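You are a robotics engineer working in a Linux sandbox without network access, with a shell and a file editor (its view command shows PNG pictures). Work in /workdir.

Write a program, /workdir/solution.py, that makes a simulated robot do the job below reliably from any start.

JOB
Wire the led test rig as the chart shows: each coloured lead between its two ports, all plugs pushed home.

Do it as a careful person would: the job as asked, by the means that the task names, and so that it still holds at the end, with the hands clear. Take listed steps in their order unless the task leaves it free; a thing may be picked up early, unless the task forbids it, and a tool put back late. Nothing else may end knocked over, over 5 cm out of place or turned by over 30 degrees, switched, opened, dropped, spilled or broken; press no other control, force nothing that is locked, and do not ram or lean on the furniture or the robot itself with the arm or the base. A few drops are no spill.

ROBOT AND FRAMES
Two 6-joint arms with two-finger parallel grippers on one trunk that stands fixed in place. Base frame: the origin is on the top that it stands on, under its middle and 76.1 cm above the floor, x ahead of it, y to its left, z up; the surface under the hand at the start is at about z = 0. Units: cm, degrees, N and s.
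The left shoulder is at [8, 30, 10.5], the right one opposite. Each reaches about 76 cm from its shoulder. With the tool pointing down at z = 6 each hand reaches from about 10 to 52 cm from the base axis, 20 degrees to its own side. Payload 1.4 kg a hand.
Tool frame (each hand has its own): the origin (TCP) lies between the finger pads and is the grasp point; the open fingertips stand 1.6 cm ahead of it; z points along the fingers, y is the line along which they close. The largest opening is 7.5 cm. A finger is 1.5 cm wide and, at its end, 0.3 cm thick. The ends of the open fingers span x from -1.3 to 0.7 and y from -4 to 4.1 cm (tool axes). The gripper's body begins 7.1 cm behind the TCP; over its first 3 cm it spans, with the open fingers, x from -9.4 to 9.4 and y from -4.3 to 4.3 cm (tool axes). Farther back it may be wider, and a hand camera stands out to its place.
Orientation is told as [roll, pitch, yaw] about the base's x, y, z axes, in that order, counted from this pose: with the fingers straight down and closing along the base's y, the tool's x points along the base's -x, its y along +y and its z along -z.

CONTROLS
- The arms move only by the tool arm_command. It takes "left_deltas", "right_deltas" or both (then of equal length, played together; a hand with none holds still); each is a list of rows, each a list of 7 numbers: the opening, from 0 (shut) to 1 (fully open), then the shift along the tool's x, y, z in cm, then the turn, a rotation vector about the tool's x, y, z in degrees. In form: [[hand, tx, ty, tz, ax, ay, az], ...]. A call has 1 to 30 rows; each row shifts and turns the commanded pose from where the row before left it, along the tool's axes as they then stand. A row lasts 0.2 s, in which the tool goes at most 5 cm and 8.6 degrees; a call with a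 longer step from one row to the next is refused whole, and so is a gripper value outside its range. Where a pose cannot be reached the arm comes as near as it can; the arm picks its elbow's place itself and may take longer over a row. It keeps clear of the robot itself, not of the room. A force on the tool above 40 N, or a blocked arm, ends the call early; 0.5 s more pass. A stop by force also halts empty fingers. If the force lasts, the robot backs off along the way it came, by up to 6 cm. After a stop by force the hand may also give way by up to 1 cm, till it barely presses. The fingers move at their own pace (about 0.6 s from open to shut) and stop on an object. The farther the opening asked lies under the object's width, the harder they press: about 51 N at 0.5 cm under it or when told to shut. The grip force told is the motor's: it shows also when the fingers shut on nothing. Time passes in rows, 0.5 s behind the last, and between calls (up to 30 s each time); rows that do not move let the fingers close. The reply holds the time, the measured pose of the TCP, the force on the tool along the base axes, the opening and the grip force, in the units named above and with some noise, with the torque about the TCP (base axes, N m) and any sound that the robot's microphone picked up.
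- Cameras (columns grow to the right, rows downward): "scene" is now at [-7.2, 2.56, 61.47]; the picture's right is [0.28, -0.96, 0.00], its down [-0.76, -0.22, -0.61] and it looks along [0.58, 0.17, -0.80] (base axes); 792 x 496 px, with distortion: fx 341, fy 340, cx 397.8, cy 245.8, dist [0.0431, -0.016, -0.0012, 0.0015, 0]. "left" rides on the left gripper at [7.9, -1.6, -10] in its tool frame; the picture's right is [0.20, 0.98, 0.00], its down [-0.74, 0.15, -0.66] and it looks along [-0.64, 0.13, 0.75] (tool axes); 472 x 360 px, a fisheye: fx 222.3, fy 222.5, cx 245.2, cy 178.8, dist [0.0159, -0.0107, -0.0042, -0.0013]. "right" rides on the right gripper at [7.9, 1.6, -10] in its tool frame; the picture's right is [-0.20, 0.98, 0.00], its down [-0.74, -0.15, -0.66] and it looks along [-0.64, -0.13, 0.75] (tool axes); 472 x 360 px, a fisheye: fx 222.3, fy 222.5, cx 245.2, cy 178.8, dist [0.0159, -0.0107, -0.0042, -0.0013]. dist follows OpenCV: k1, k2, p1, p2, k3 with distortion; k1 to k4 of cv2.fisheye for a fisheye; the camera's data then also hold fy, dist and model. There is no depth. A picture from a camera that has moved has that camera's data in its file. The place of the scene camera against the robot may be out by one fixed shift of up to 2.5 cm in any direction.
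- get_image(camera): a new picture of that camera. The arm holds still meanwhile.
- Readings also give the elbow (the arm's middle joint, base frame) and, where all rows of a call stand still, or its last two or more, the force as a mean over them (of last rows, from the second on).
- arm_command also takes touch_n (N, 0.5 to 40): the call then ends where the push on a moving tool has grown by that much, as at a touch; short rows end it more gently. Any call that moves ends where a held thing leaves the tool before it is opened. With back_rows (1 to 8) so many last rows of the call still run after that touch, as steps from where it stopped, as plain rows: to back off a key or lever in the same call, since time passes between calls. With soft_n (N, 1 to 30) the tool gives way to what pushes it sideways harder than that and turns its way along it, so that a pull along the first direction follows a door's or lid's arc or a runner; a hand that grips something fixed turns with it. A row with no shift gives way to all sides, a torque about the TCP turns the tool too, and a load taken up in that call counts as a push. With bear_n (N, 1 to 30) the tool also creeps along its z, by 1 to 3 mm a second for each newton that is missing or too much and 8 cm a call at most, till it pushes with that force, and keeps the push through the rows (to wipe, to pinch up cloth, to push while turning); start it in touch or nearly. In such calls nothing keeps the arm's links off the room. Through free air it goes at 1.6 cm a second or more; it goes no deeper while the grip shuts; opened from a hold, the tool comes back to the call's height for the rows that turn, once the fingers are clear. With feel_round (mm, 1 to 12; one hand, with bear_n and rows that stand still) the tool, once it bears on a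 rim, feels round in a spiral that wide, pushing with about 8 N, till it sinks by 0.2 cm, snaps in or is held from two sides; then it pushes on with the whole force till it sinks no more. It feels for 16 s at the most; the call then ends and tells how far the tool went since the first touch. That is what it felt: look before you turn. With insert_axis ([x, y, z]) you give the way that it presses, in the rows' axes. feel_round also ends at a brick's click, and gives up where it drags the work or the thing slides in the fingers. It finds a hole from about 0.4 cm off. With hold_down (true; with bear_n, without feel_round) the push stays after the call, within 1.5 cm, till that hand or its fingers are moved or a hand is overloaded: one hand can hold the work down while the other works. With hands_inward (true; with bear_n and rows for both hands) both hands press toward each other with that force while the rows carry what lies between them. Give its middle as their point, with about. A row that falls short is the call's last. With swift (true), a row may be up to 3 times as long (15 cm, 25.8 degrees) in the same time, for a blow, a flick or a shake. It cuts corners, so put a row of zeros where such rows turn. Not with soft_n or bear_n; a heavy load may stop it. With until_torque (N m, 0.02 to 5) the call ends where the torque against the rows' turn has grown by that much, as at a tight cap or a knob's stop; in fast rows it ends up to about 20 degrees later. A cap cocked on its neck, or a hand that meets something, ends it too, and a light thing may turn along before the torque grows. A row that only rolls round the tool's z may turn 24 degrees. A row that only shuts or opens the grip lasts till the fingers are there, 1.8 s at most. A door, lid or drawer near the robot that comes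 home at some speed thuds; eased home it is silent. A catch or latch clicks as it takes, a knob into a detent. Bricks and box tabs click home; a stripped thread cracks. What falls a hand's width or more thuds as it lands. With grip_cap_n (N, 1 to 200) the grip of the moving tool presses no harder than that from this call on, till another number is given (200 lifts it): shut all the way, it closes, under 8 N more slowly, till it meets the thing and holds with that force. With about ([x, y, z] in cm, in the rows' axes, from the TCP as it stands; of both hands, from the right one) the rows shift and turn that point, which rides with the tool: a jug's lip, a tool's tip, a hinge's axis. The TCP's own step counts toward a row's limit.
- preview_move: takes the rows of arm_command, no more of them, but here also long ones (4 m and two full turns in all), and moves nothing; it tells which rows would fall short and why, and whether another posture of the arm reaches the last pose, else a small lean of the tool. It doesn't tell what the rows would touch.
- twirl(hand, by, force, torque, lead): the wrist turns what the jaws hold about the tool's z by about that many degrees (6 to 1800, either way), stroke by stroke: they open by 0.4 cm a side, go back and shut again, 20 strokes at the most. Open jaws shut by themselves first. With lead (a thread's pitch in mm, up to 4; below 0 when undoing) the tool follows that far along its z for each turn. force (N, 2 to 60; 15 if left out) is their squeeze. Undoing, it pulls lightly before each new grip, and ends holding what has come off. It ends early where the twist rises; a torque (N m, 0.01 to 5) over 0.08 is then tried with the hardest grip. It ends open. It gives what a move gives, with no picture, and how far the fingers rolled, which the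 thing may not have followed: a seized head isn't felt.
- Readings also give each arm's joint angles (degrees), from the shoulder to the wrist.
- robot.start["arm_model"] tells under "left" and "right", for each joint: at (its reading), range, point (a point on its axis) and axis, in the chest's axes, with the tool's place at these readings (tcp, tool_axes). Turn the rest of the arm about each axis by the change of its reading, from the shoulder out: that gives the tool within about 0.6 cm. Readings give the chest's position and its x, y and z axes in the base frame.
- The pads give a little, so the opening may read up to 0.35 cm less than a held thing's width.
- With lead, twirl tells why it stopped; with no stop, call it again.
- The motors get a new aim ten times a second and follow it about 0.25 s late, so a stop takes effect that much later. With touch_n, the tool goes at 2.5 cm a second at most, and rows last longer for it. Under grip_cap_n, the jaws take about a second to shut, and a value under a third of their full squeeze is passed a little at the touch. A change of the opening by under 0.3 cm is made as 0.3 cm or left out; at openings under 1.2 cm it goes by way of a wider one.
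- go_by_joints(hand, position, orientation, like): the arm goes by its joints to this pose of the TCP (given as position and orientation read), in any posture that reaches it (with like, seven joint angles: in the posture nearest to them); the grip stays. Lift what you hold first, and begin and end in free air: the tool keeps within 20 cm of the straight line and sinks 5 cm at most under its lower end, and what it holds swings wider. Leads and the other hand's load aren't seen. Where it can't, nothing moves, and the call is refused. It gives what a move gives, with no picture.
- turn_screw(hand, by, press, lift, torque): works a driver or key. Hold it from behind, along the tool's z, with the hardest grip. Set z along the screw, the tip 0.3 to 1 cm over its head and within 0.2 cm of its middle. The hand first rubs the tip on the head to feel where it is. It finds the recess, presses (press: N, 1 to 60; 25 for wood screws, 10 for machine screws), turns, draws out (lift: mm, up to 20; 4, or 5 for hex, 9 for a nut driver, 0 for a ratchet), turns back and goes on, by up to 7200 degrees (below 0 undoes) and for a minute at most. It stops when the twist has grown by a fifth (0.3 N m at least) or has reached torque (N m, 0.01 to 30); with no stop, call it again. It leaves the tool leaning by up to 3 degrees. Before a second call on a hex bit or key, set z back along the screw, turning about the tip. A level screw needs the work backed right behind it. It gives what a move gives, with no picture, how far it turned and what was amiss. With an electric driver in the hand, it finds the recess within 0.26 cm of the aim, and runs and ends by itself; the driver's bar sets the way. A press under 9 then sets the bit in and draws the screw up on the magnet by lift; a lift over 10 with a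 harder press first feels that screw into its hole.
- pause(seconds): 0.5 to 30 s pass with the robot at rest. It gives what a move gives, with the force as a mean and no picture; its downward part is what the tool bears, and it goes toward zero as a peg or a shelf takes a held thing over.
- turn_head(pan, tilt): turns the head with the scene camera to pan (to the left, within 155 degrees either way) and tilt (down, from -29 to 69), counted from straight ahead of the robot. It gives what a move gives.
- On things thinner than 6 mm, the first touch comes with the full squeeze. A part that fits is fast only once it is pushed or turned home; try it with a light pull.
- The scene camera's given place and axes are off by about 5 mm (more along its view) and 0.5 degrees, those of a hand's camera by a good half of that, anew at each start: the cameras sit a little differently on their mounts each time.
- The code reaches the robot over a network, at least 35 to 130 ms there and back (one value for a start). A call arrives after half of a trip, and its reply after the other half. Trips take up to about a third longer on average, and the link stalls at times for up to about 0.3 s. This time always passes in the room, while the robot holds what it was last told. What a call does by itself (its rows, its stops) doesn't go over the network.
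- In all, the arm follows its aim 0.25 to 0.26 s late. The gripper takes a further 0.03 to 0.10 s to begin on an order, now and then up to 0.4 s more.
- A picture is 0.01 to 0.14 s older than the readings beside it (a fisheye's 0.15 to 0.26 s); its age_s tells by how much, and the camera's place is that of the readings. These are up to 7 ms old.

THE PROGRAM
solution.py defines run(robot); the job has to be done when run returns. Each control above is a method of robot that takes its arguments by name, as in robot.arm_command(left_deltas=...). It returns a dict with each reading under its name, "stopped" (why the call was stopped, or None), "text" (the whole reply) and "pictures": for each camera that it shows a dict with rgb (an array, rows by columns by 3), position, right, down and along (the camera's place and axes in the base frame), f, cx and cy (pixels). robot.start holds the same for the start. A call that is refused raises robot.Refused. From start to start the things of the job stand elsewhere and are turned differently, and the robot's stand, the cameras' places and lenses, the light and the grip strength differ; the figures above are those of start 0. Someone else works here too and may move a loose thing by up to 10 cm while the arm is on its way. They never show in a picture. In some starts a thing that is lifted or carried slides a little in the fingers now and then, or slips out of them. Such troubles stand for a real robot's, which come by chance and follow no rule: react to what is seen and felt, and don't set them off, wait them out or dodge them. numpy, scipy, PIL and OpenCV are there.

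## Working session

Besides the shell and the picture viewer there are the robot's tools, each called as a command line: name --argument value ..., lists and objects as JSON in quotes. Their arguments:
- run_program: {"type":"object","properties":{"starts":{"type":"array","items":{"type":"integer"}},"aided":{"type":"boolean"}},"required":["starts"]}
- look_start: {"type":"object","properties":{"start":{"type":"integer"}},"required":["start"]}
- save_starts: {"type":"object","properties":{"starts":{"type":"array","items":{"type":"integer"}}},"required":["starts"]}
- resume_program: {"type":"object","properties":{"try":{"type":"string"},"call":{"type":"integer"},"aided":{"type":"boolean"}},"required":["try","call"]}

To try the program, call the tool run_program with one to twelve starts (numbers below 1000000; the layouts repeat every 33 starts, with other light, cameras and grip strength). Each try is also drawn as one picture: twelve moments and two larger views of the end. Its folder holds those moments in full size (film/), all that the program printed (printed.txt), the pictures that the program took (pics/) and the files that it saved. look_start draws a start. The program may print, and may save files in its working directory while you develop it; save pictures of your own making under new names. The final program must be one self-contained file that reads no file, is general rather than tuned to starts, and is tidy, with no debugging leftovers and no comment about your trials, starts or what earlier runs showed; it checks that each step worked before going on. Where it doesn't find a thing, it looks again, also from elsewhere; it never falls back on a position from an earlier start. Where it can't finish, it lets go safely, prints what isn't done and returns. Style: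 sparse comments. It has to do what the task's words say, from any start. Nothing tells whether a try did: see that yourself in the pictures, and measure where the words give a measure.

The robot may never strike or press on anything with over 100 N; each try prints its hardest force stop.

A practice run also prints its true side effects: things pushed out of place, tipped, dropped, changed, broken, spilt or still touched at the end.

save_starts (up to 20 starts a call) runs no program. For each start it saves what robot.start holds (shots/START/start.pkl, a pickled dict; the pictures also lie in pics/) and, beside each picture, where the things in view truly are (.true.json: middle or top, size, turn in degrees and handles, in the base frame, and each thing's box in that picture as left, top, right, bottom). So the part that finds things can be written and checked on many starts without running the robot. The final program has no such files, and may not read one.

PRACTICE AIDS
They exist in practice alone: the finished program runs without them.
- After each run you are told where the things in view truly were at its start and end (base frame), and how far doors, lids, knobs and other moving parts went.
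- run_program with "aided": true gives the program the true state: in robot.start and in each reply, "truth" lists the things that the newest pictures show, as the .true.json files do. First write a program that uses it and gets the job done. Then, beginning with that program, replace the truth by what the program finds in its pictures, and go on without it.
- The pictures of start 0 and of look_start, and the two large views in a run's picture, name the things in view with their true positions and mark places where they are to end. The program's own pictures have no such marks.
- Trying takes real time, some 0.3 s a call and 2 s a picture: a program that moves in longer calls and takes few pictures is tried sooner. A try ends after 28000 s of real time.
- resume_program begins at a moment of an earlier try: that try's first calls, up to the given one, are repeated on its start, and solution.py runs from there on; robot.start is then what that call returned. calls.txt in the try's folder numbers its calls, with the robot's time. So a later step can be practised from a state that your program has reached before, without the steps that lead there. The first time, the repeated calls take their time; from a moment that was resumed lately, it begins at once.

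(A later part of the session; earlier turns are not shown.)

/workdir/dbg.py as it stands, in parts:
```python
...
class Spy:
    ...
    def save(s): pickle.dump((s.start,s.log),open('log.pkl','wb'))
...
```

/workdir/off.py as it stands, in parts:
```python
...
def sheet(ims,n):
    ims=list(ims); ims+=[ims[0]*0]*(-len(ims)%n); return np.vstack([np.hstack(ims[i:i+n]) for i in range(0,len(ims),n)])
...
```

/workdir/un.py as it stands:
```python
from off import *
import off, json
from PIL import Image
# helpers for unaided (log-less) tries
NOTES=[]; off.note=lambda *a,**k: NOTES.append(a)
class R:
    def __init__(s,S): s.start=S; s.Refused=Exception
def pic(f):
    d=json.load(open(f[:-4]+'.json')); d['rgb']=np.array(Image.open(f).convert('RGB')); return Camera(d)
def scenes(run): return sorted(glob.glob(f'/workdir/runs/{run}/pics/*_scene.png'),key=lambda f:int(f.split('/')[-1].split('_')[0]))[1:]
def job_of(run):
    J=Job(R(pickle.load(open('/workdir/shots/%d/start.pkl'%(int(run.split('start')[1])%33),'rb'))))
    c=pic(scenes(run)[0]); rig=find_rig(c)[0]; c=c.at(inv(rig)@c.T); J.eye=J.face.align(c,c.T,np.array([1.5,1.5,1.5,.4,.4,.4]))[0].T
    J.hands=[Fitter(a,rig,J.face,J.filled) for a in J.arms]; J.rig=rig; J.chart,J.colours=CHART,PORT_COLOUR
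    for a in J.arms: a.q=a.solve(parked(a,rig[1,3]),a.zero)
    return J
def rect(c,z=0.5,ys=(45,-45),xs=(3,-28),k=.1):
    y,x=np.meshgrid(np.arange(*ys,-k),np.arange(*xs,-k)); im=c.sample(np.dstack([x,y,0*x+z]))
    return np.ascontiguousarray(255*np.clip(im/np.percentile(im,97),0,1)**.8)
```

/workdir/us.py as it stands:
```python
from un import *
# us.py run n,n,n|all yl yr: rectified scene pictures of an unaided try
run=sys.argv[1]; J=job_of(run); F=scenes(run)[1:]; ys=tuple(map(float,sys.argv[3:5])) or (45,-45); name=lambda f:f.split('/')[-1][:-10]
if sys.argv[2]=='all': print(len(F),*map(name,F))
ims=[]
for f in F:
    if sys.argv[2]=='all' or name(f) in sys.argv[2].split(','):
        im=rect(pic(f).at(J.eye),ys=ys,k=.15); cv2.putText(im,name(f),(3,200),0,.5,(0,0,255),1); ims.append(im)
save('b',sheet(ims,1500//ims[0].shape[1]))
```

View /workdir/runs/034_start6019/film.png

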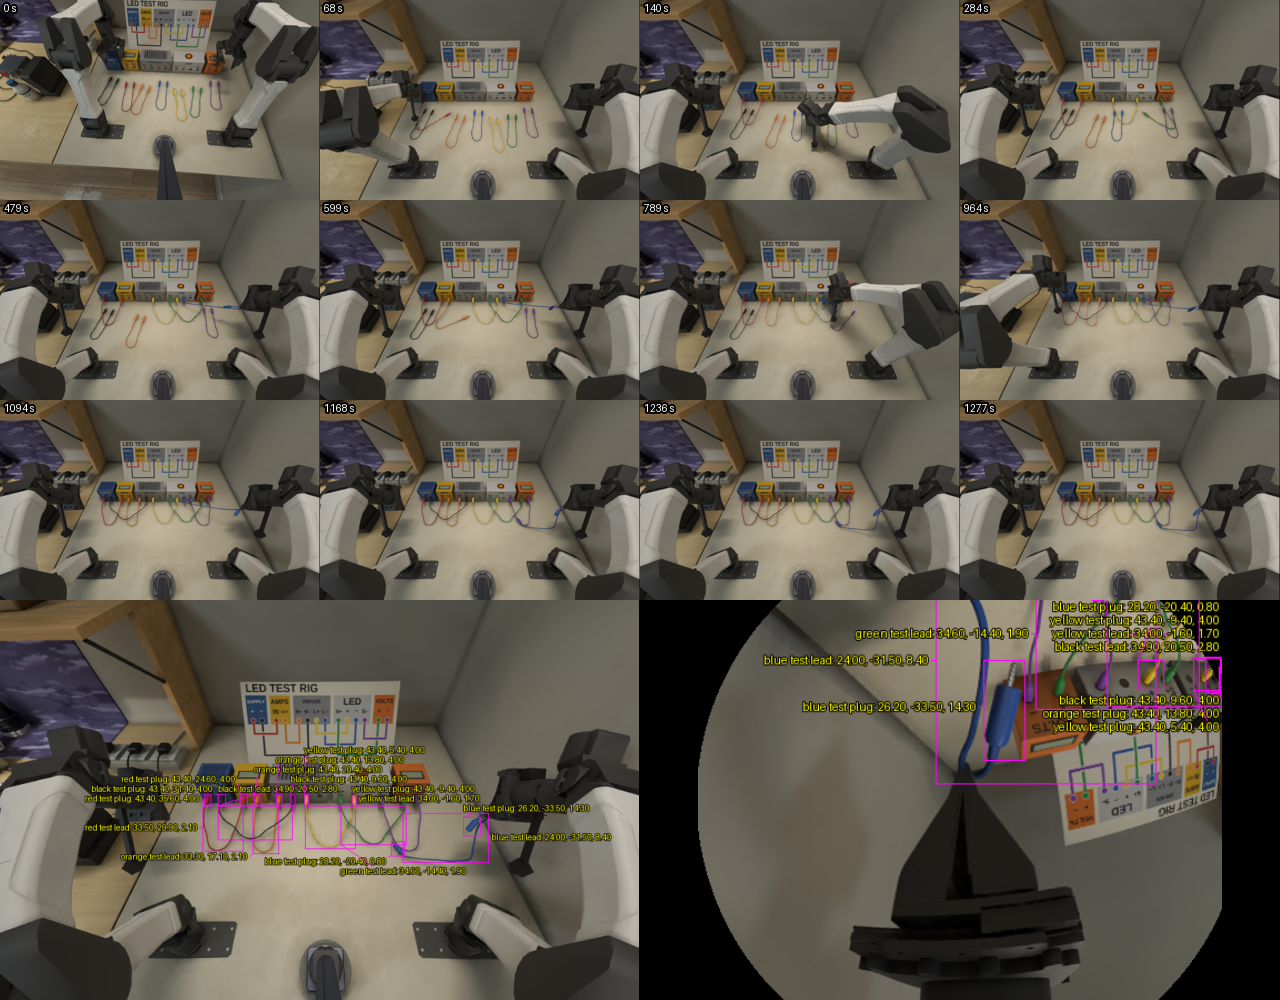

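```bash
cd /workdir && python3 us.py 034_start6019 all 25 -50; cat uh.py
```

```text
35 023 067 110 155 194 231 275 317 333 343 363 392 415 456 496 514 529 548 585 622 666 707 715 720 748 769 809 817 845 858 873 893 901 922 930
from un import *
ims=[]
for n in sys.argv[2].split(','):
    f=glob.glob(f'runs/{sys.argv[1]}/pics/{n}_*.png')[0]; im=np.ascontiguousarray(cv2.resize(pic(f).rgb[::-1,::-1][90:330,110:350],None,fx=1.5,fy=1.5)); cv2.putText(im,n,(5,20),0,.6,(255,255,0),2); ims.append(im)
save('b',sheet(ims,4))
```

View /workdir/v/b.png

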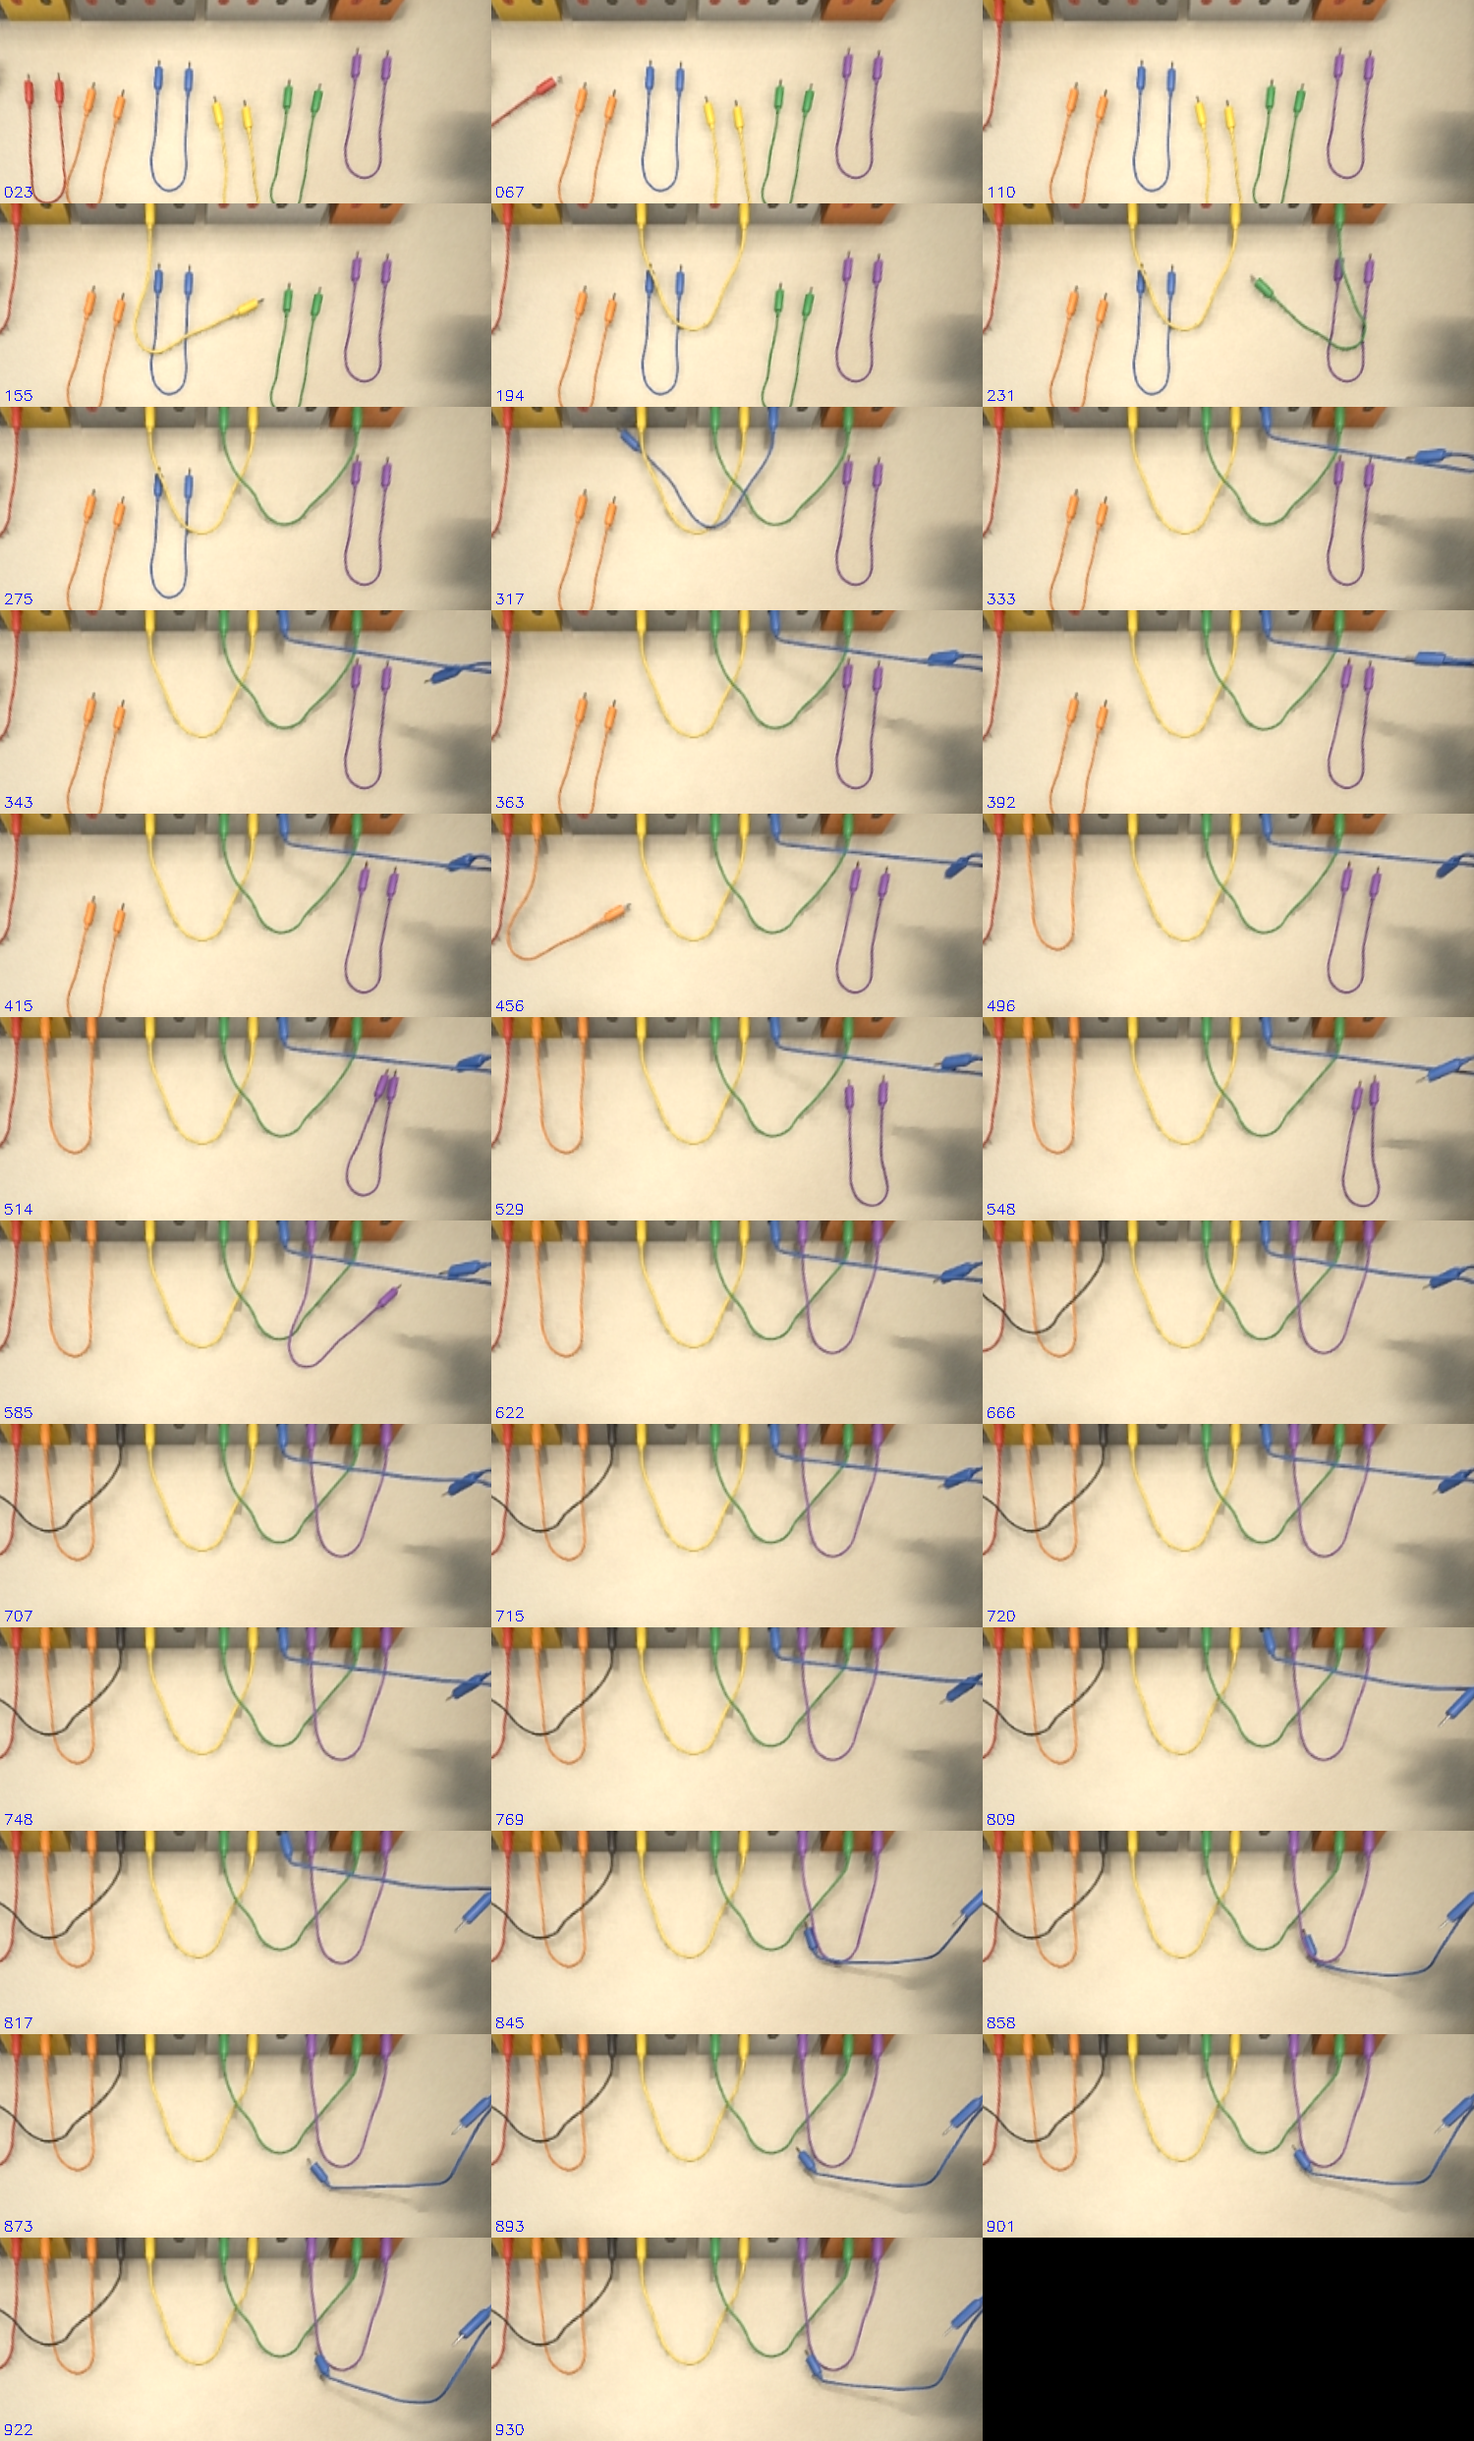

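```bash
cd /workdir && ls runs/034_start6019/pics | grep right.png | tr '\n' ' ' | cut -c1-1500; echo; sed -n '295,325p' runs/034_start6019/calls.txt | tr '\n' ';'; cat > uh2.py <<'E'
from un import *
ims=[]
for n in sys.argv[2].split(','):
    f=glob.glob(f'runs/{sys.argv[1]}/pics/{n}_*.png')[0]; im=np.ascontiguousarray(cv2.resize(pic(f).rgb[::-1,::-1][120:280,150:310],None,fx=2.3,fy=2.3,interpolation=cv2.INTER_CUBIC)); im=np.ascontiguousarray(255*np.clip(im/220,0,1)**.6); cv2.putText(im,n,(5,20),0,.6,(255,0,0),2); ims.append(im)
save('b',sheet(ims,4))
E
python3 uh2.py 034_start6019 $(ls runs/034_start6019/pics | grep right.png | cut -d_ -f1 | awk '$1+0>317 && $1+0<580' | head -20 | paste -sd,)
```

```text
000_right.png 017_right.png 019_right.png 114_right.png 116_right.png 125_right.png 129_right.png 131_right.png 134_right.png 139_right.png 197_right.png 199_right.png 207_right.png 211_right.png 213_right.png 216_right.png 219_right.png 234_right.png 236_right.png 245_right.png 248_right.png 251_right.png 254_right.png 259_right.png 278_right.png 280_right.png 290_right.png 293_right.png 295_right.png 299_right.png 304_right.png 320_right.png 336_right.png 338_right.png 346_right.png 348_right.png 357_right.png 365_right.png 369_right.png 374_right.png 376_right.png 386_right.png 394_right.png 399_right.png 401_right.png 408_right.png 499_right.png 501_right.png 508_right.png 517_right.png 532_right.png 534_right.png 542_right.png 551_right.png 553_right.png 561_right.png 564_right.png 566_right.png 568_right.png 573_right.png 588_right.png 590_right.png 597_right.png 600_right.png 602_right.png 604_right.png 609_right.png 710_right.png 717_right.png 722_right.png 726_right.png 730_right.png 734_right.png 738_right.png 743_right.png 750_right.png 754_right.png 758_right.png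 762_right.png 766_right.png 771_right.png 775_right.png 779_right.png 783_right.png 787_right.png 792_right.png 794_right.png 803_right.png 812_right.png 819_right.png 823_right.png 848_right.png 853_right.png 861_right.png 876_right.png 878_right.png 887_right.png 896_right.png 904_right.png 906_right.png 914_right.png 925_right.png 

295 421.9 s arm_command;296 424.6 s arm_command;297 425.4 s go_by_joints;298 425.5 s get_image;299 431.5 s arm_command;300 432.7 s arm_command;301 432.7 s get_image;302 435.2 s arm_command;303 435.2 s get_image;304 436.9 s arm_command;305 438.9 s arm_command;306 442.3 s arm_command;307 443.1 s go_by_joints;308 443.1 s get_image;309 455.8 s arm_command;310 457.0 s arm_command;311 457.0 s get_image;312 459.8 s arm_command;313 459.8 s get_image;314 461.4 s arm_command;315 462.4 s arm_command;316 463.5 s arm_command;317 464.9 s arm_command;318 466.9 s arm_command;319 469.2 s arm_command;320 470.2 s arm_command;321 470.2 s get_image;322 471.9 s arm_command;323 473.0 s arm_command;324 475.2 s arm_command;325 478.6 s arm_command;
```

View /workdir/v/b.png

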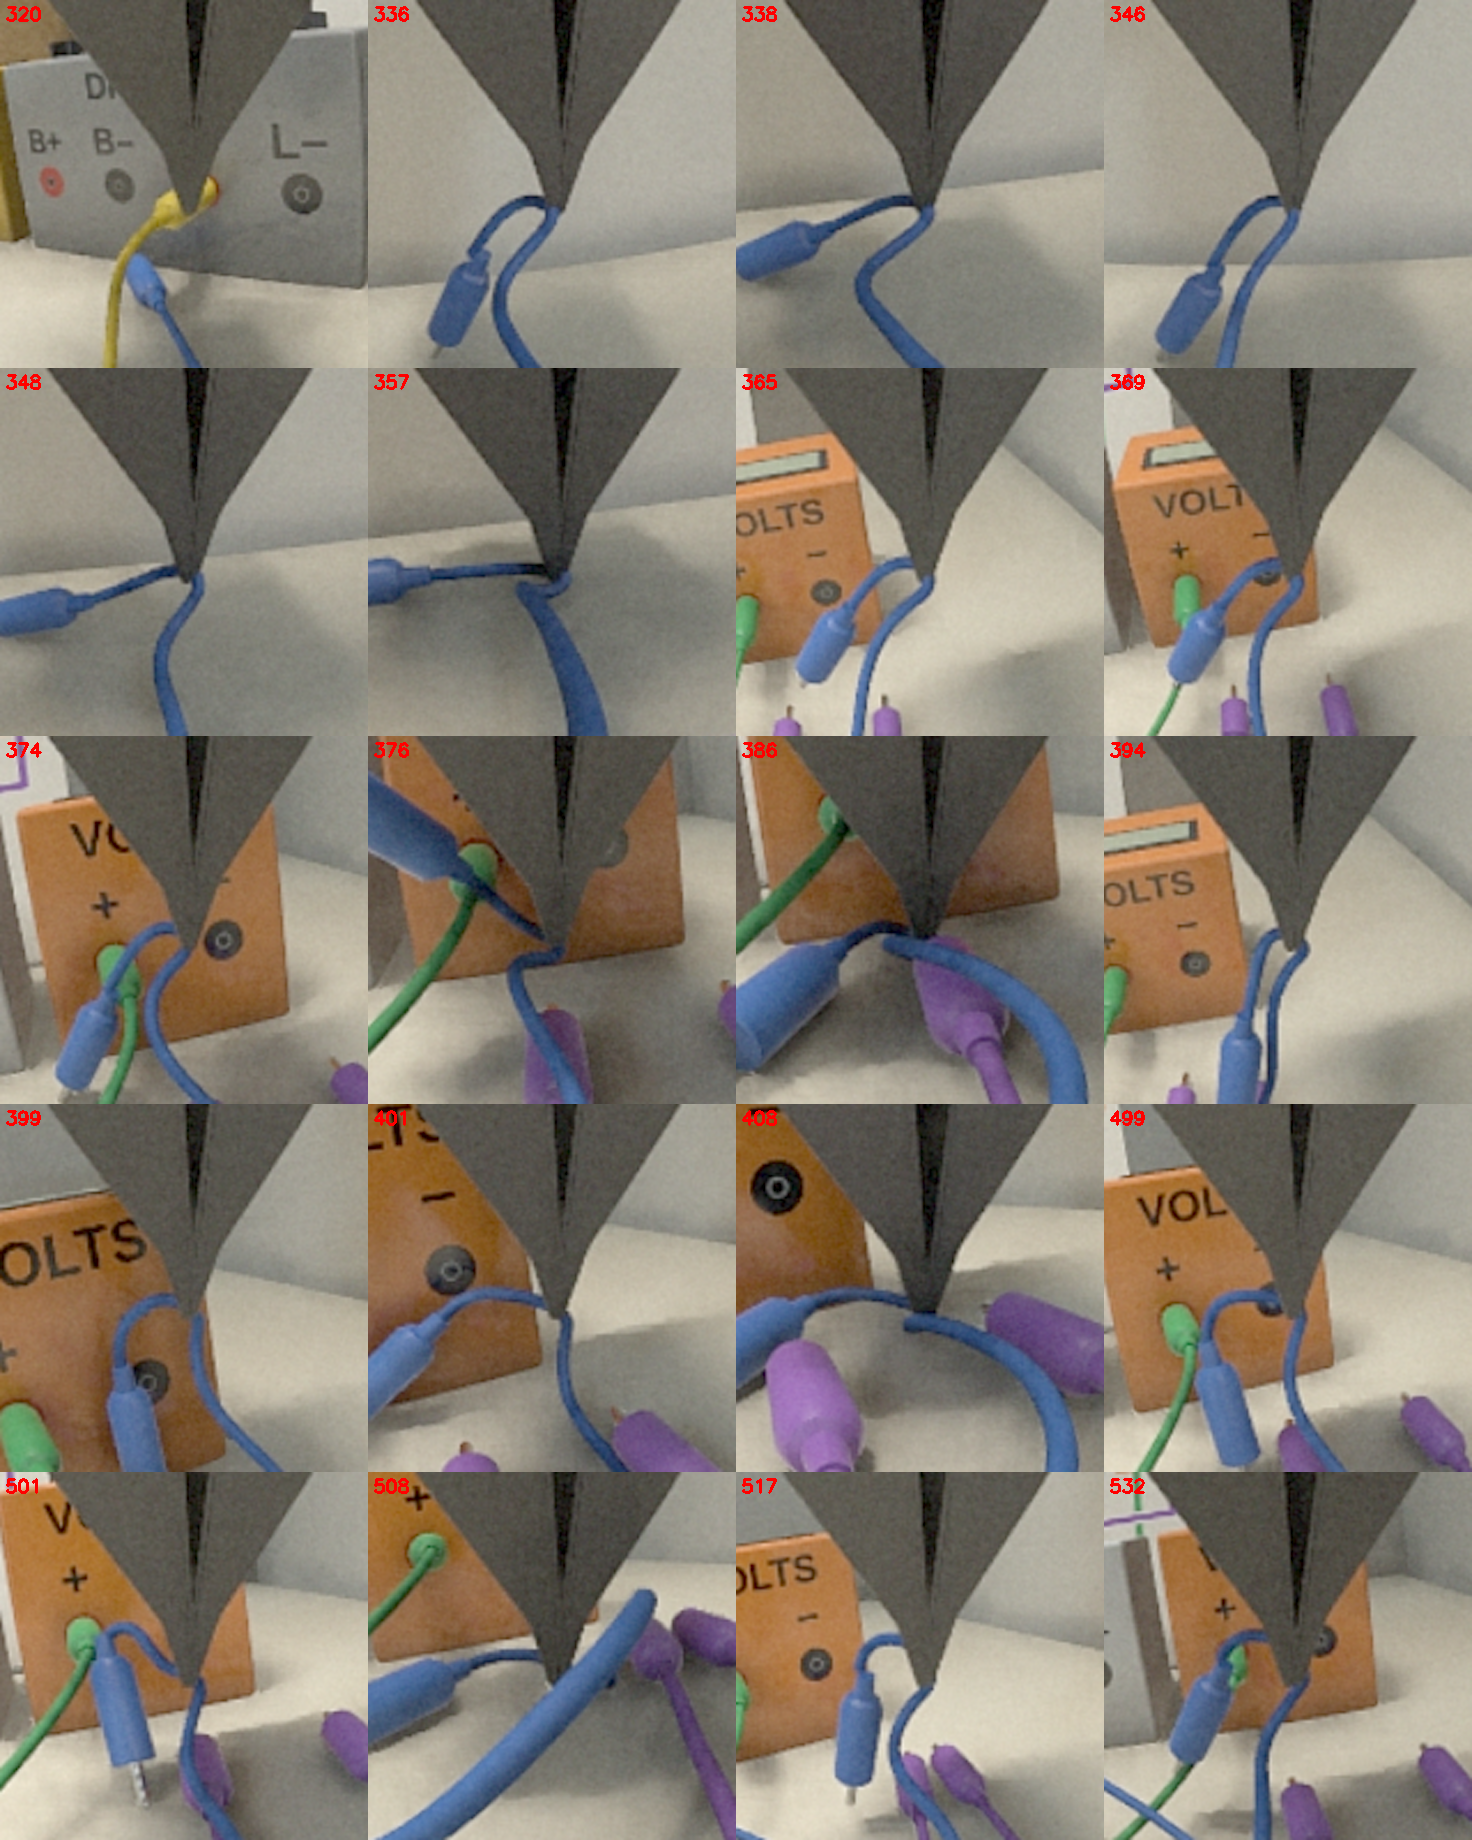

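```bash
cd /workdir && sed -n '280,299p' runs/034_start6019/calls.txt | tr '\n' ';'; echo; cat e11.py; ls e*.py; for n in 317 320 333; do ls runs/034_start6019/pics/${n}_*.json; head -c 700 runs/034_start6019/pics/${n}_*.json; echo; done
```

```text
280 395.2 s arm_command;281 397.6 s arm_command;282 398.3 s go_by_joints;283 398.4 s get_image;284 404.0 s arm_command;285 405.2 s arm_command;286 405.2 s get_image;287 406.7 s arm_command;288 407.6 s arm_command;289 408.8 s arm_command;290 410.4 s arm_command;291 411.4 s arm_command;292 413.2 s arm_command;293 418.5 s arm_command;294 419.7 s arm_command;295 421.9 s arm_command;296 424.6 s arm_command;297 425.4 s go_by_joints;298 425.5 s get_image;299 431.5 s arm_command;
_run,_step=run,Job.step
def step(self):
    self.n=getattr(self,'n',0)+1
    if self.n>STEPS: self.picture(); return False
    return _step(self)
Job.step=step
def run(robot):
    robot=Spy(robot); SPY[0]=robot; t=time.process_time()
    global print
    out=[]; import builtins; p=builtins.print; print=lambda *a: out.append(' '.join(map(str,a)))
    try: _run(robot)
    finally: robot.save(); p(len([o for o in out if o.startswith('Not')]),'missing',[o for o in out if not o.startswith('Not')],'cpu %.0f'%(time.process_time()-t))
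e1.py
e10.py
e11.py
e12.py
e13.py
e14.py
e2.py
e3.py
e4.py
e5.py
e6.py
e7.py
e8.py
e9.py
runs/034_start6019/pics/317_scene.json
{"position": [-6.45, -0.02, 61.94], "right": [-0.0013, -1.0, 0.0], "down": [-0.7653, 0.001, -0.6437], "along": [0.6437, -0.0009, -0.7653], "f": 306.5, "cx": 397.8, "cy": 245.8, "fy": 305.6, "dist": [0.0431, -0.016, -0.0012, 0.0015, 0], "model": "radial", "age_s": 0.018}
runs/034_start6019/pics/320_right.json
{"position": [27.26, -4.38, 10.18], "right": [-0.5132, 0.8541, 0.0844], "down": [0.1944, 0.02, 0.9807], "along": [0.8359, 0.5197, -0.1764], "f": 222.3, "cx": 245.2, "cy": 178.8, "fy": 222.5, "dist": [0.0159, -0.0107, -0.0042, -0.0013], "model": "fisheye", "age_s": 0.151}
runs/034_start6019/pics/333_scene.json
{"position": [-6.45, -0.02, 61.94], "right": [-0.0013, -1.0, 0.0], "down": [-0.7653, 0.001, -0.6437], "along": [0.6437, -0.0008, -0.7653], "f": 306.5, "cx": 397.8, "cy": 245.8, "fy": 305.6, "dist": [0.0431, -0.016, -0.0012, 0.0015, 0], "model": "radial", "age_s": 0.041}
```

```bash
cd /workdir && cat > solution.py <<'E'
def run(robot):
    s=robot.start
    show=lambda t,r: print(t,r.get('right_position'),r.get('right_orientation'),'w',r.get('right_grip_width'),r.get('right_grasp_force'),r.get('right_ft_force'),r.get('stopped'))
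    show('start',s)
    def go(t,rows,**k):
        show(t,robot.arm_command(right_deltas=rows,**k)); robot.get_image(camera='right')
    robot.get_image(camera='right')
    go('open2.2',[[2.2/7.5,0,0,0,0,0,0]]*2)
    go('open5',[[5/7.5,0,0,0,0,0,0]]*2)
    go('up',[[5/7.5,1.3,0,-1.5,0,0,0]]*2)
    go('up',[[5/7.5,1.3,0,-1.5,0,0,0]]*3)
    robot.get_image(camera='scene')
E
```

```text
(no output)
```

resume_program --try "034_start6019" --call 293

```text
start 6019: the program ran to its end; ended at 423 s after 10 calls; force stops 1, the hardest at 40 N; side effects: rg blue lead is still touched; picture: runs/035_start6019/film.png
truly, at the start (base frame, cm): black test lead middle [26.4, 34.1, 0.3]; black test plug middle [37.0, 34.2, 0.6], turned -102.0 degrees; black test plug middle [36.1, 29.7, 0.6], turned -102.0 degrees; red test lead middle [23.4, 21.5, 0.3]; red test plug middle [33.7, 24.1, 0.6], turned -88.0 degrees; red test plug middle [33.8, 19.5, 0.6], turned -88.0 degrees; orange test lead middle [21.9, 15.0, 0.3]; orange test plug middle [32.5, 14.7, 0.6], turned -104.0 degrees; orange test plug middle [31.4, 10.3, 0.6], turned -104.0 degrees; blue test lead middle [25.4, 2.7, 0.3]; blue test plug middle [35.9, 4.4, 0.6], turned -93.0 degrees; blue test plug middle [35.6, -0.2, 0.6], turned -93.0 degrees; yellow test lead middle [19.9, -8.0, 0.3]; yellow test plug middle [30.4, -4.6, 0.6], turned -79.0 degrees; yellow test plug middle [29.8, -9.1, 0.6], turned -82.0 degrees; green test lead middle [22.4, -15.9, 0.3]
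truly, at the end (base frame, cm): black test lead middle [26.4, 34.1, 0.3]; black test plug middle [37.0, 34.2, 0.6], turned -102.0 degrees; black test plug middle [36.1, 29.7, 0.6], turned -102.0 degrees; red test lead middle [33.5, 30.1, 2.2]; red test plug middle [43.4, 35.6, 4.0], turned -90.0 degrees; red test plug middle [43.4, 24.6, 4.0], turned -90.0 degrees; orange test lead middle [21.9, 15.0, 0.3]; orange test plug middle [32.5, 14.7, 0.6], turned -104.0 degrees; orange test plug middle [31.4, 10.3, 0.6], turned -104.0 degrees; blue test lead middle [29.4, -15.0, 1.9]; blue test plug middle [24.6, -3.6, 0.8], turned -1.0 degrees; blue test plug middle [43.4, -13.6, 4.0], turned -90.0 degrees; yellow test lead middle [33.9, -2.5, 2.0]; yellow test plug middle [43.4, 5.4, 4.0], turned -89.0 degrees; yellow test plug middle [43.4, -9.4, 4.0], turned -89.0 degrees; green test lead middle [34.5, -14.9, 2.2]
start [32.2, -5.29, 1.77] [-3.3, -40.1, 42.9] w 0.0 41.4 [-0.6, 0.7, 3.2] None
open2.2 [32.29, -5.38, 1.68] [-3.4, -40.1, 42.9] w 2.18 0.0 [-3.3, -2.3, 7.9] None
open5 [32.77, -5.97, 1.76] [-4.8, -40.0, 43.1] w 4.96 0.1 [-1.0, -4.6, 6.1] None
up [30.88, -7.3, 2.35] [-4.6, -42.4, 43.6] w 4.98 0.1 [4.5, 3.0, 0.4] None
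up [26.09, -11.22, 3.12] [-4.7, -42.0, 44.5] w 4.98 0.1 [1.8, 1.0, -0.3] None
```

```bash
cd /workdir && ls runs/035_start6019/pics | grep png | tail -8; cat > uh3.py <<'E'
from un import *
ims=[]
F=sorted(glob.glob(f'runs/{sys.argv[1]}/pics/*_{sys.argv[3] if len(sys.argv)>3 else "right"}.png'),key=lambda f:int(f.split('/')[-1].split('_')[0]))[-int(sys.argv[2]):]
for f in F:
    im=np.ascontiguousarray(cv2.resize(pic(f).rgb[::-1,::-1][110:290,120:340],None,fx=1.7,fy=1.7,interpolation=cv2.INTER_CUBIC)); im=np.ascontiguousarray(255*np.clip(im/220,0,1)**.6); cv2.putText(im,f.split('/')[-1][:3],(5,20),0,.6,(255,0,0),2); ims.append(im)
save('b',sheet(ims,4))
E
python3 uh3.py 035_start6019 5; cat runs/035_start6019/calls.txt | tail -14
```

```text
333_right.png
335_right.png
337_right.png
339_right.png
341_right.png
342_scene.png
290 410.4 s arm_command
291 411.4 s arm_command
292 413.2 s arm_command
293 418.5 s arm_command
294 418.6 s get_image
295 419.8 s arm_command
296 419.8 s get_image
297 421.0 s arm_command
298 421.0 s get_image
299 422.0 s arm_command
300 422.0 s get_image
301 423.2 s arm_command
302 423.2 s get_image
303 423.3 s get_image
```

View /workdir/v/b.png

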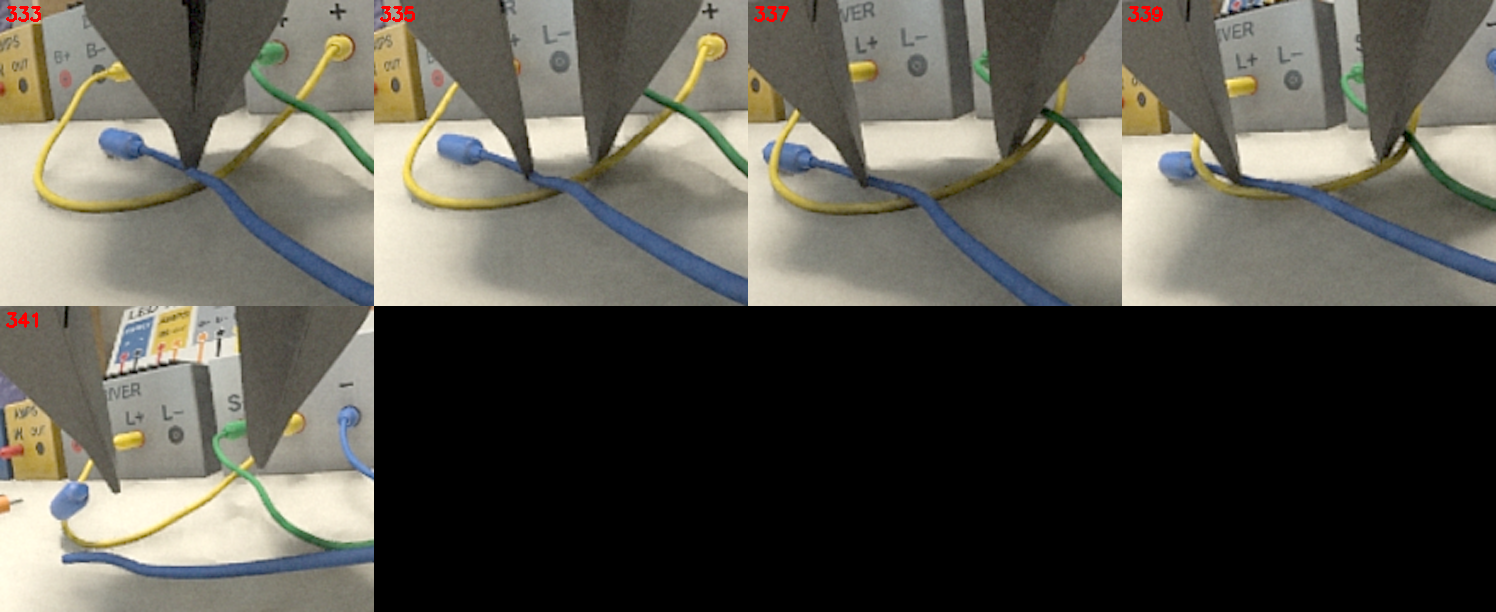

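```bash
cd /workdir && cat > solution.py <<'E'
def run(robot):
    s=robot.start
    show=lambda t,r: print(t,r.get('right_position'),r.get('right_orientation'),'w',r.get('right_grip_width'),r.get('right_grasp_force'),r.get('right_ft_force'),r.get('stopped'))
    show('start',s)
    def go(t,rows,**k):
        show(t,robot.arm_command(right_deltas=rows,**k)); robot.get_image(camera='right')
    robot.get_image(camera='right')
    go('open5',[[5/7.5,0,0,0,0,0,0]]*2)
    go('open7',[[1,0,0,0,0,0,0]]*2)
    go('shut',[[0,0,0,0,0,0,0]]*2)
    go('open',[[.4,0,0,0,0,0,0]]*2)
    robot.get_image(camera='scene')
E
```

```text
(no output)
```

resume_program --try "034_start6019" --call 295

```text
start 6019: the program ran to its end; ended at 427 s after 10 calls; force stops 0; side effects: rg blue lead is still touched; picture: runs/036_start6019/film.png
truly, at the start (base frame, cm): black test lead middle [26.4, 34.1, 0.3]; black test plug middle [37.0, 34.2, 0.6], turned -102.0 degrees; black test plug middle [36.1, 29.7, 0.6], turned -102.0 degrees; red test lead middle [23.4, 21.5, 0.3]; red test plug middle [33.7, 24.1, 0.6], turned -88.0 degrees; red test plug middle [33.8, 19.5, 0.6], turned -88.0 degrees; orange test lead middle [21.9, 15.0, 0.3]; orange test plug middle [32.5, 14.7, 0.6], turned -104.0 degrees; orange test plug middle [31.4, 10.3, 0.6], turned -104.0 degrees; blue test lead middle [25.4, 2.7, 0.3]; blue test plug middle [35.9, 4.4, 0.6], turned -93.0 degrees; blue test plug middle [35.6, -0.2, 0.6], turned -93.0 degrees; yellow test lead middle [19.9, -8.0, 0.3]; yellow test plug middle [30.4, -4.6, 0.6], turned -79.0 degrees; yellow test plug middle [29.8, -9.1, 0.6], turned -82.0 degrees; green test lead middle [22.4, -15.9, 0.3]
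truly, at the end (base frame, cm): black test lead middle [26.4, 34.1, 0.3]; black test plug middle [37.0, 34.2, 0.6], turned -102.0 degrees; black test plug middle [36.1, 29.7, 0.6], turned -102.0 degrees; red test lead middle [33.5, 30.1, 2.2]; red test plug middle [43.4, 35.6, 4.0], turned -90.0 degrees; red test plug middle [43.4, 24.6, 4.0], turned -90.0 degrees; orange test lead middle [21.9, 15.0, 0.3]; orange test plug middle [32.5, 14.7, 0.6], turned -104.0 degrees; orange test plug middle [31.4, 10.3, 0.6], turned -104.0 degrees; blue test lead middle [31.0, -10.5, 7.6]; blue test plug middle [31.4, 0.7, 9.1], turned 16.0 degrees; blue test plug middle [43.4, -13.6, 4.0], turned -90.0 degrees; yellow test lead middle [33.9, -2.0, 2.0]; yellow test plug middle [43.4, 5.4, 4.0], turned -90.0 degrees; yellow test plug middle [43.4, -9.4, 4.0], turned -90.0 degrees; green test lead middle [34.5, -14.8, 2.3]
start [32.24, -5.51, 13.73] [-3.4, -40.8, 43.1] w 2.2 0.0 [0.8, 0.3, -2.5] None
open5 [32.17, -5.58, 13.68] [-3.3, -40.6, 43.1] w 5.0 0.0 [0.9, 0.7, -2.4] None
open7 [32.16, -5.56, 13.7] [-3.3, -40.6, 43.1] w 7.5 0.0 [0.8, -0.7, -2.9] None
shut [32.14, -5.57, 13.71] [-3.3, -40.5, 43.1] w 0.0 38.5 [1.2, 0.2, 0.2] None
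open [32.15, -5.57, 13.73] [-3.4, -40.6, 43.1] w 3.0 0.3 [1.7, 1.2, -2.1] None
```

```bash
cd /workdir && python3 uh3.py 036_start6019 5
```

```text
(no output)
```

View /workdir/v/b.png

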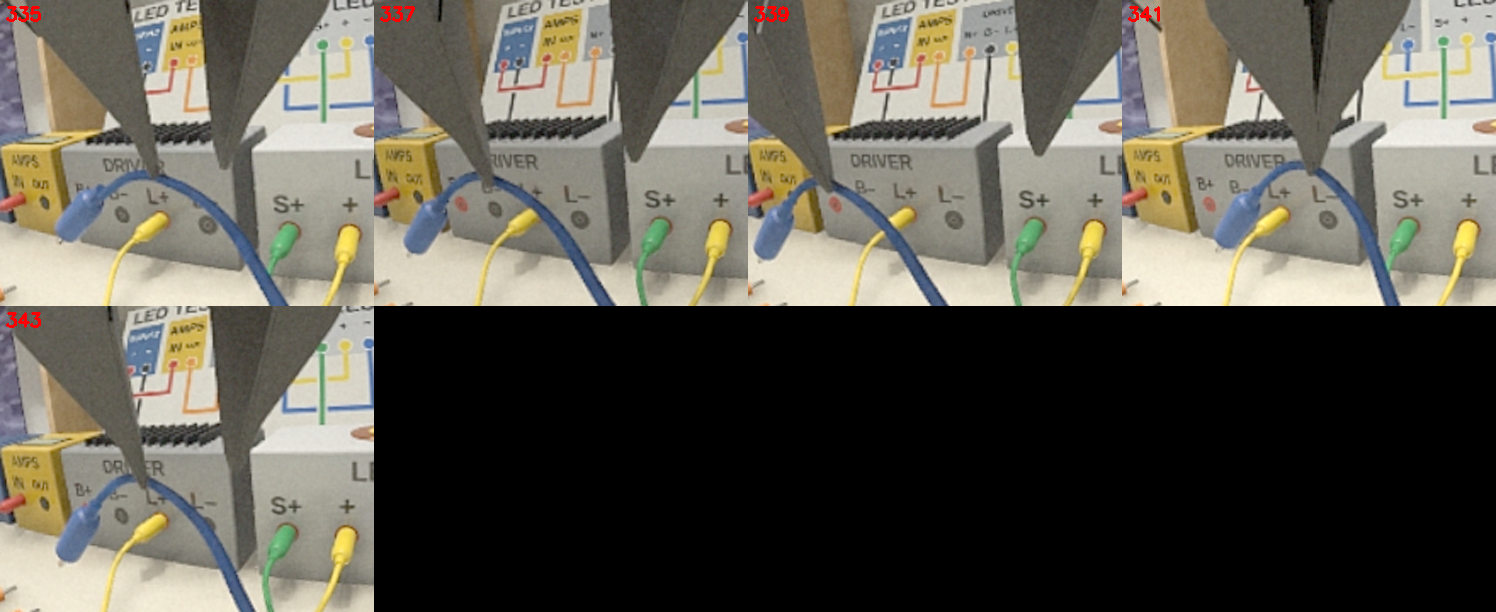

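```bash
cd /workdir && grep -n "take_cable" -A6 src/52_fitter.py | head -12; python3 - <<'E'
import glob,pickle,numpy as np
W=[]
for f in sorted(glob.glob('/workdir/runs/0[23]*/notes.txt')):
    for l in open(f):
        if 'cable' in l and len(W)<6: print(f[14:28],l.strip()[:200]); W.append(1)
E
grep -h "took cable\|cable width\| tug" runs/0[23]*/notes.txt | head -5; cat e13.py steps2.py | head -60
```

```text
134:    def take_cable(self, piece, skew):
135-        self.straddle(piece, skew, -0.3)
136-        self.arm.grip(0)
137-        note("pinch", self.arm.width)
138-        return self.arm.width < 0.6
139-
140-    def carry(self, *poses):
021_start35/no 553 t743 cable black [-16.97  28.31   0.64 -67.76   0.  ] 0.8 9 0 [0 0 0]
021_start37/no 306 t423 cable green [-16.62 -22.03   0.64   7.9    0.  ] 0.7 23 0 [0 0 0]
021_start37/no 321 t441 cable green [-18.69 -22.26   0.64   0.16   0.  ] 0.69 26 0 [0 0 0]
021_start37/no 431 t600 cable black [-14.97  28.17   0.64  33.42   0.  ] 0.86 9 45 [0 0 0]
021_start43/no 515 t722 cable black [-5.49 30.23  0.64 57.54  0.  ] 0.97 9 0 [-5  0  0]
021_start43/no 531 t750 cable black [-6.92 30.02  0.64 22.57  0.  ] 0.88 10 0 [-3  0  0]
551 t735 tug black [-14.25  22.68   0.64 -52.76   0.  ] [-12.28  24.38   0.64] 6.3 0 0.6
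304 t416 tug green [-13.16 -21.57   0.64   7.9    0.  ] [-18.09 -19.23   0.64] 3.5 0 0.49
319 t436 tug green [-13.16 -21.57   0.64   7.66   0.  ] [-21.69 -19.36   0.64] 5.6 0 0.49
429 t589 tug black [-11.79  29.65   0.64  25.92   0.  ] [-14.91  25.08   0.64] 3.5 45 0.6
513 t714 tug black [-4.09 31.81  0.64 50.04  0.  ] [-9.9  34.18  0.64] 2.1 0 0.
_run=run
def run(robot):
    S,L=pickle.load(open('/workdir/runs/%s/log.pkl'%OLD,'rb'))
    class Replay:
        start=S; Refused=robot.Refused; it=iter(L); live=False
        def __getattr__(s,name):
            if s.live: return getattr(robot,name)
            def f(**kw):
                e=next(s.it); assert e['name']==name,(e['name'],name); return dict(e['r'],text='')
            return f
    rep=Replay(); spy=Spy(rep); SPY[0]=spy; job=Job(spy); job.survey(); rep.live=True
    for arm in job.arms: arm.take(robot.start); arm.aim=arm.q.copy(); arm.opening=0; arm.sync()
    job.filled.update(set(range(14))-set(MISSING)); job.home.update(job.filled)
    if REF:
        v=View(Camera([e for e in L if e['n']==REF][0]['r']['pictures']['scene']).at(job.eye)); job.rears={p:v.rear(p) for p in job.home}
    try:
        for _ in range(STEPS):
            if not job.step(): break
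            note("filled", len(job.filled), job.robot.sounds.count("pop"))
    finally: spy.save(); print(len(job.home))
OLD='026_start1003'; MISSING=[1,11,13]; STEPS=3; REF=463
```

```bash
cd /workdir && grep -h " pinch " runs/0[23]*/notes.txt | awk '{print $NF}' | sort -n | uniq -c | tr '\n' ';'; echo; grep -h " pinch " runs/0[23]*/notes.txt | wc -l; ls -d runs/0[23]*/notes.txt | wc -l
cat > solution.py <<'E'
def run(robot):
    s=robot.start
    show=lambda t,r: print(t,r.get('right_position'),'w',r.get('right_grip_width'),r.get('right_grasp_force'),r.get('right_ft_force'),r.get('stopped'))
    show('start',s)
    def go(t,rows,pic=True,**k):
        show(t,robot.arm_command(right_deltas=rows,**k))
        if pic: robot.get_image(camera='right')
    robot.get_image(camera='right')
    for w,cap in ((.4,200),(.3,200),(.2,200),(.1,200),(0,5),(0,10),(0,20)):
        go(f'w{w} cap{cap}',[[w/7.5,0,0,0,0,0,0]]*2,grip_cap_n=cap)
        go('open',[[2.2/7.5,0,0,0,0,0,0]]*2,pic=False,grip_cap_n=200)
E
```

```text
     46 0.;      4 0.03;      4 0.04;      2 0.05;      2 0.06;      4 0.07;      8 0.08;      4 0.09;      7 0.1;      4 0.11;      6 0.12;      6 0.13;      1 0.14;      1 0.15;      5 0.16;      2 0.17;      1 0.18;      1 0.19;      2 0.2;      3 0.22;      2 0.24;      1 0.26;      1 0.41;      1 0.42;      4 0.43;      1 1.;
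123
84
```

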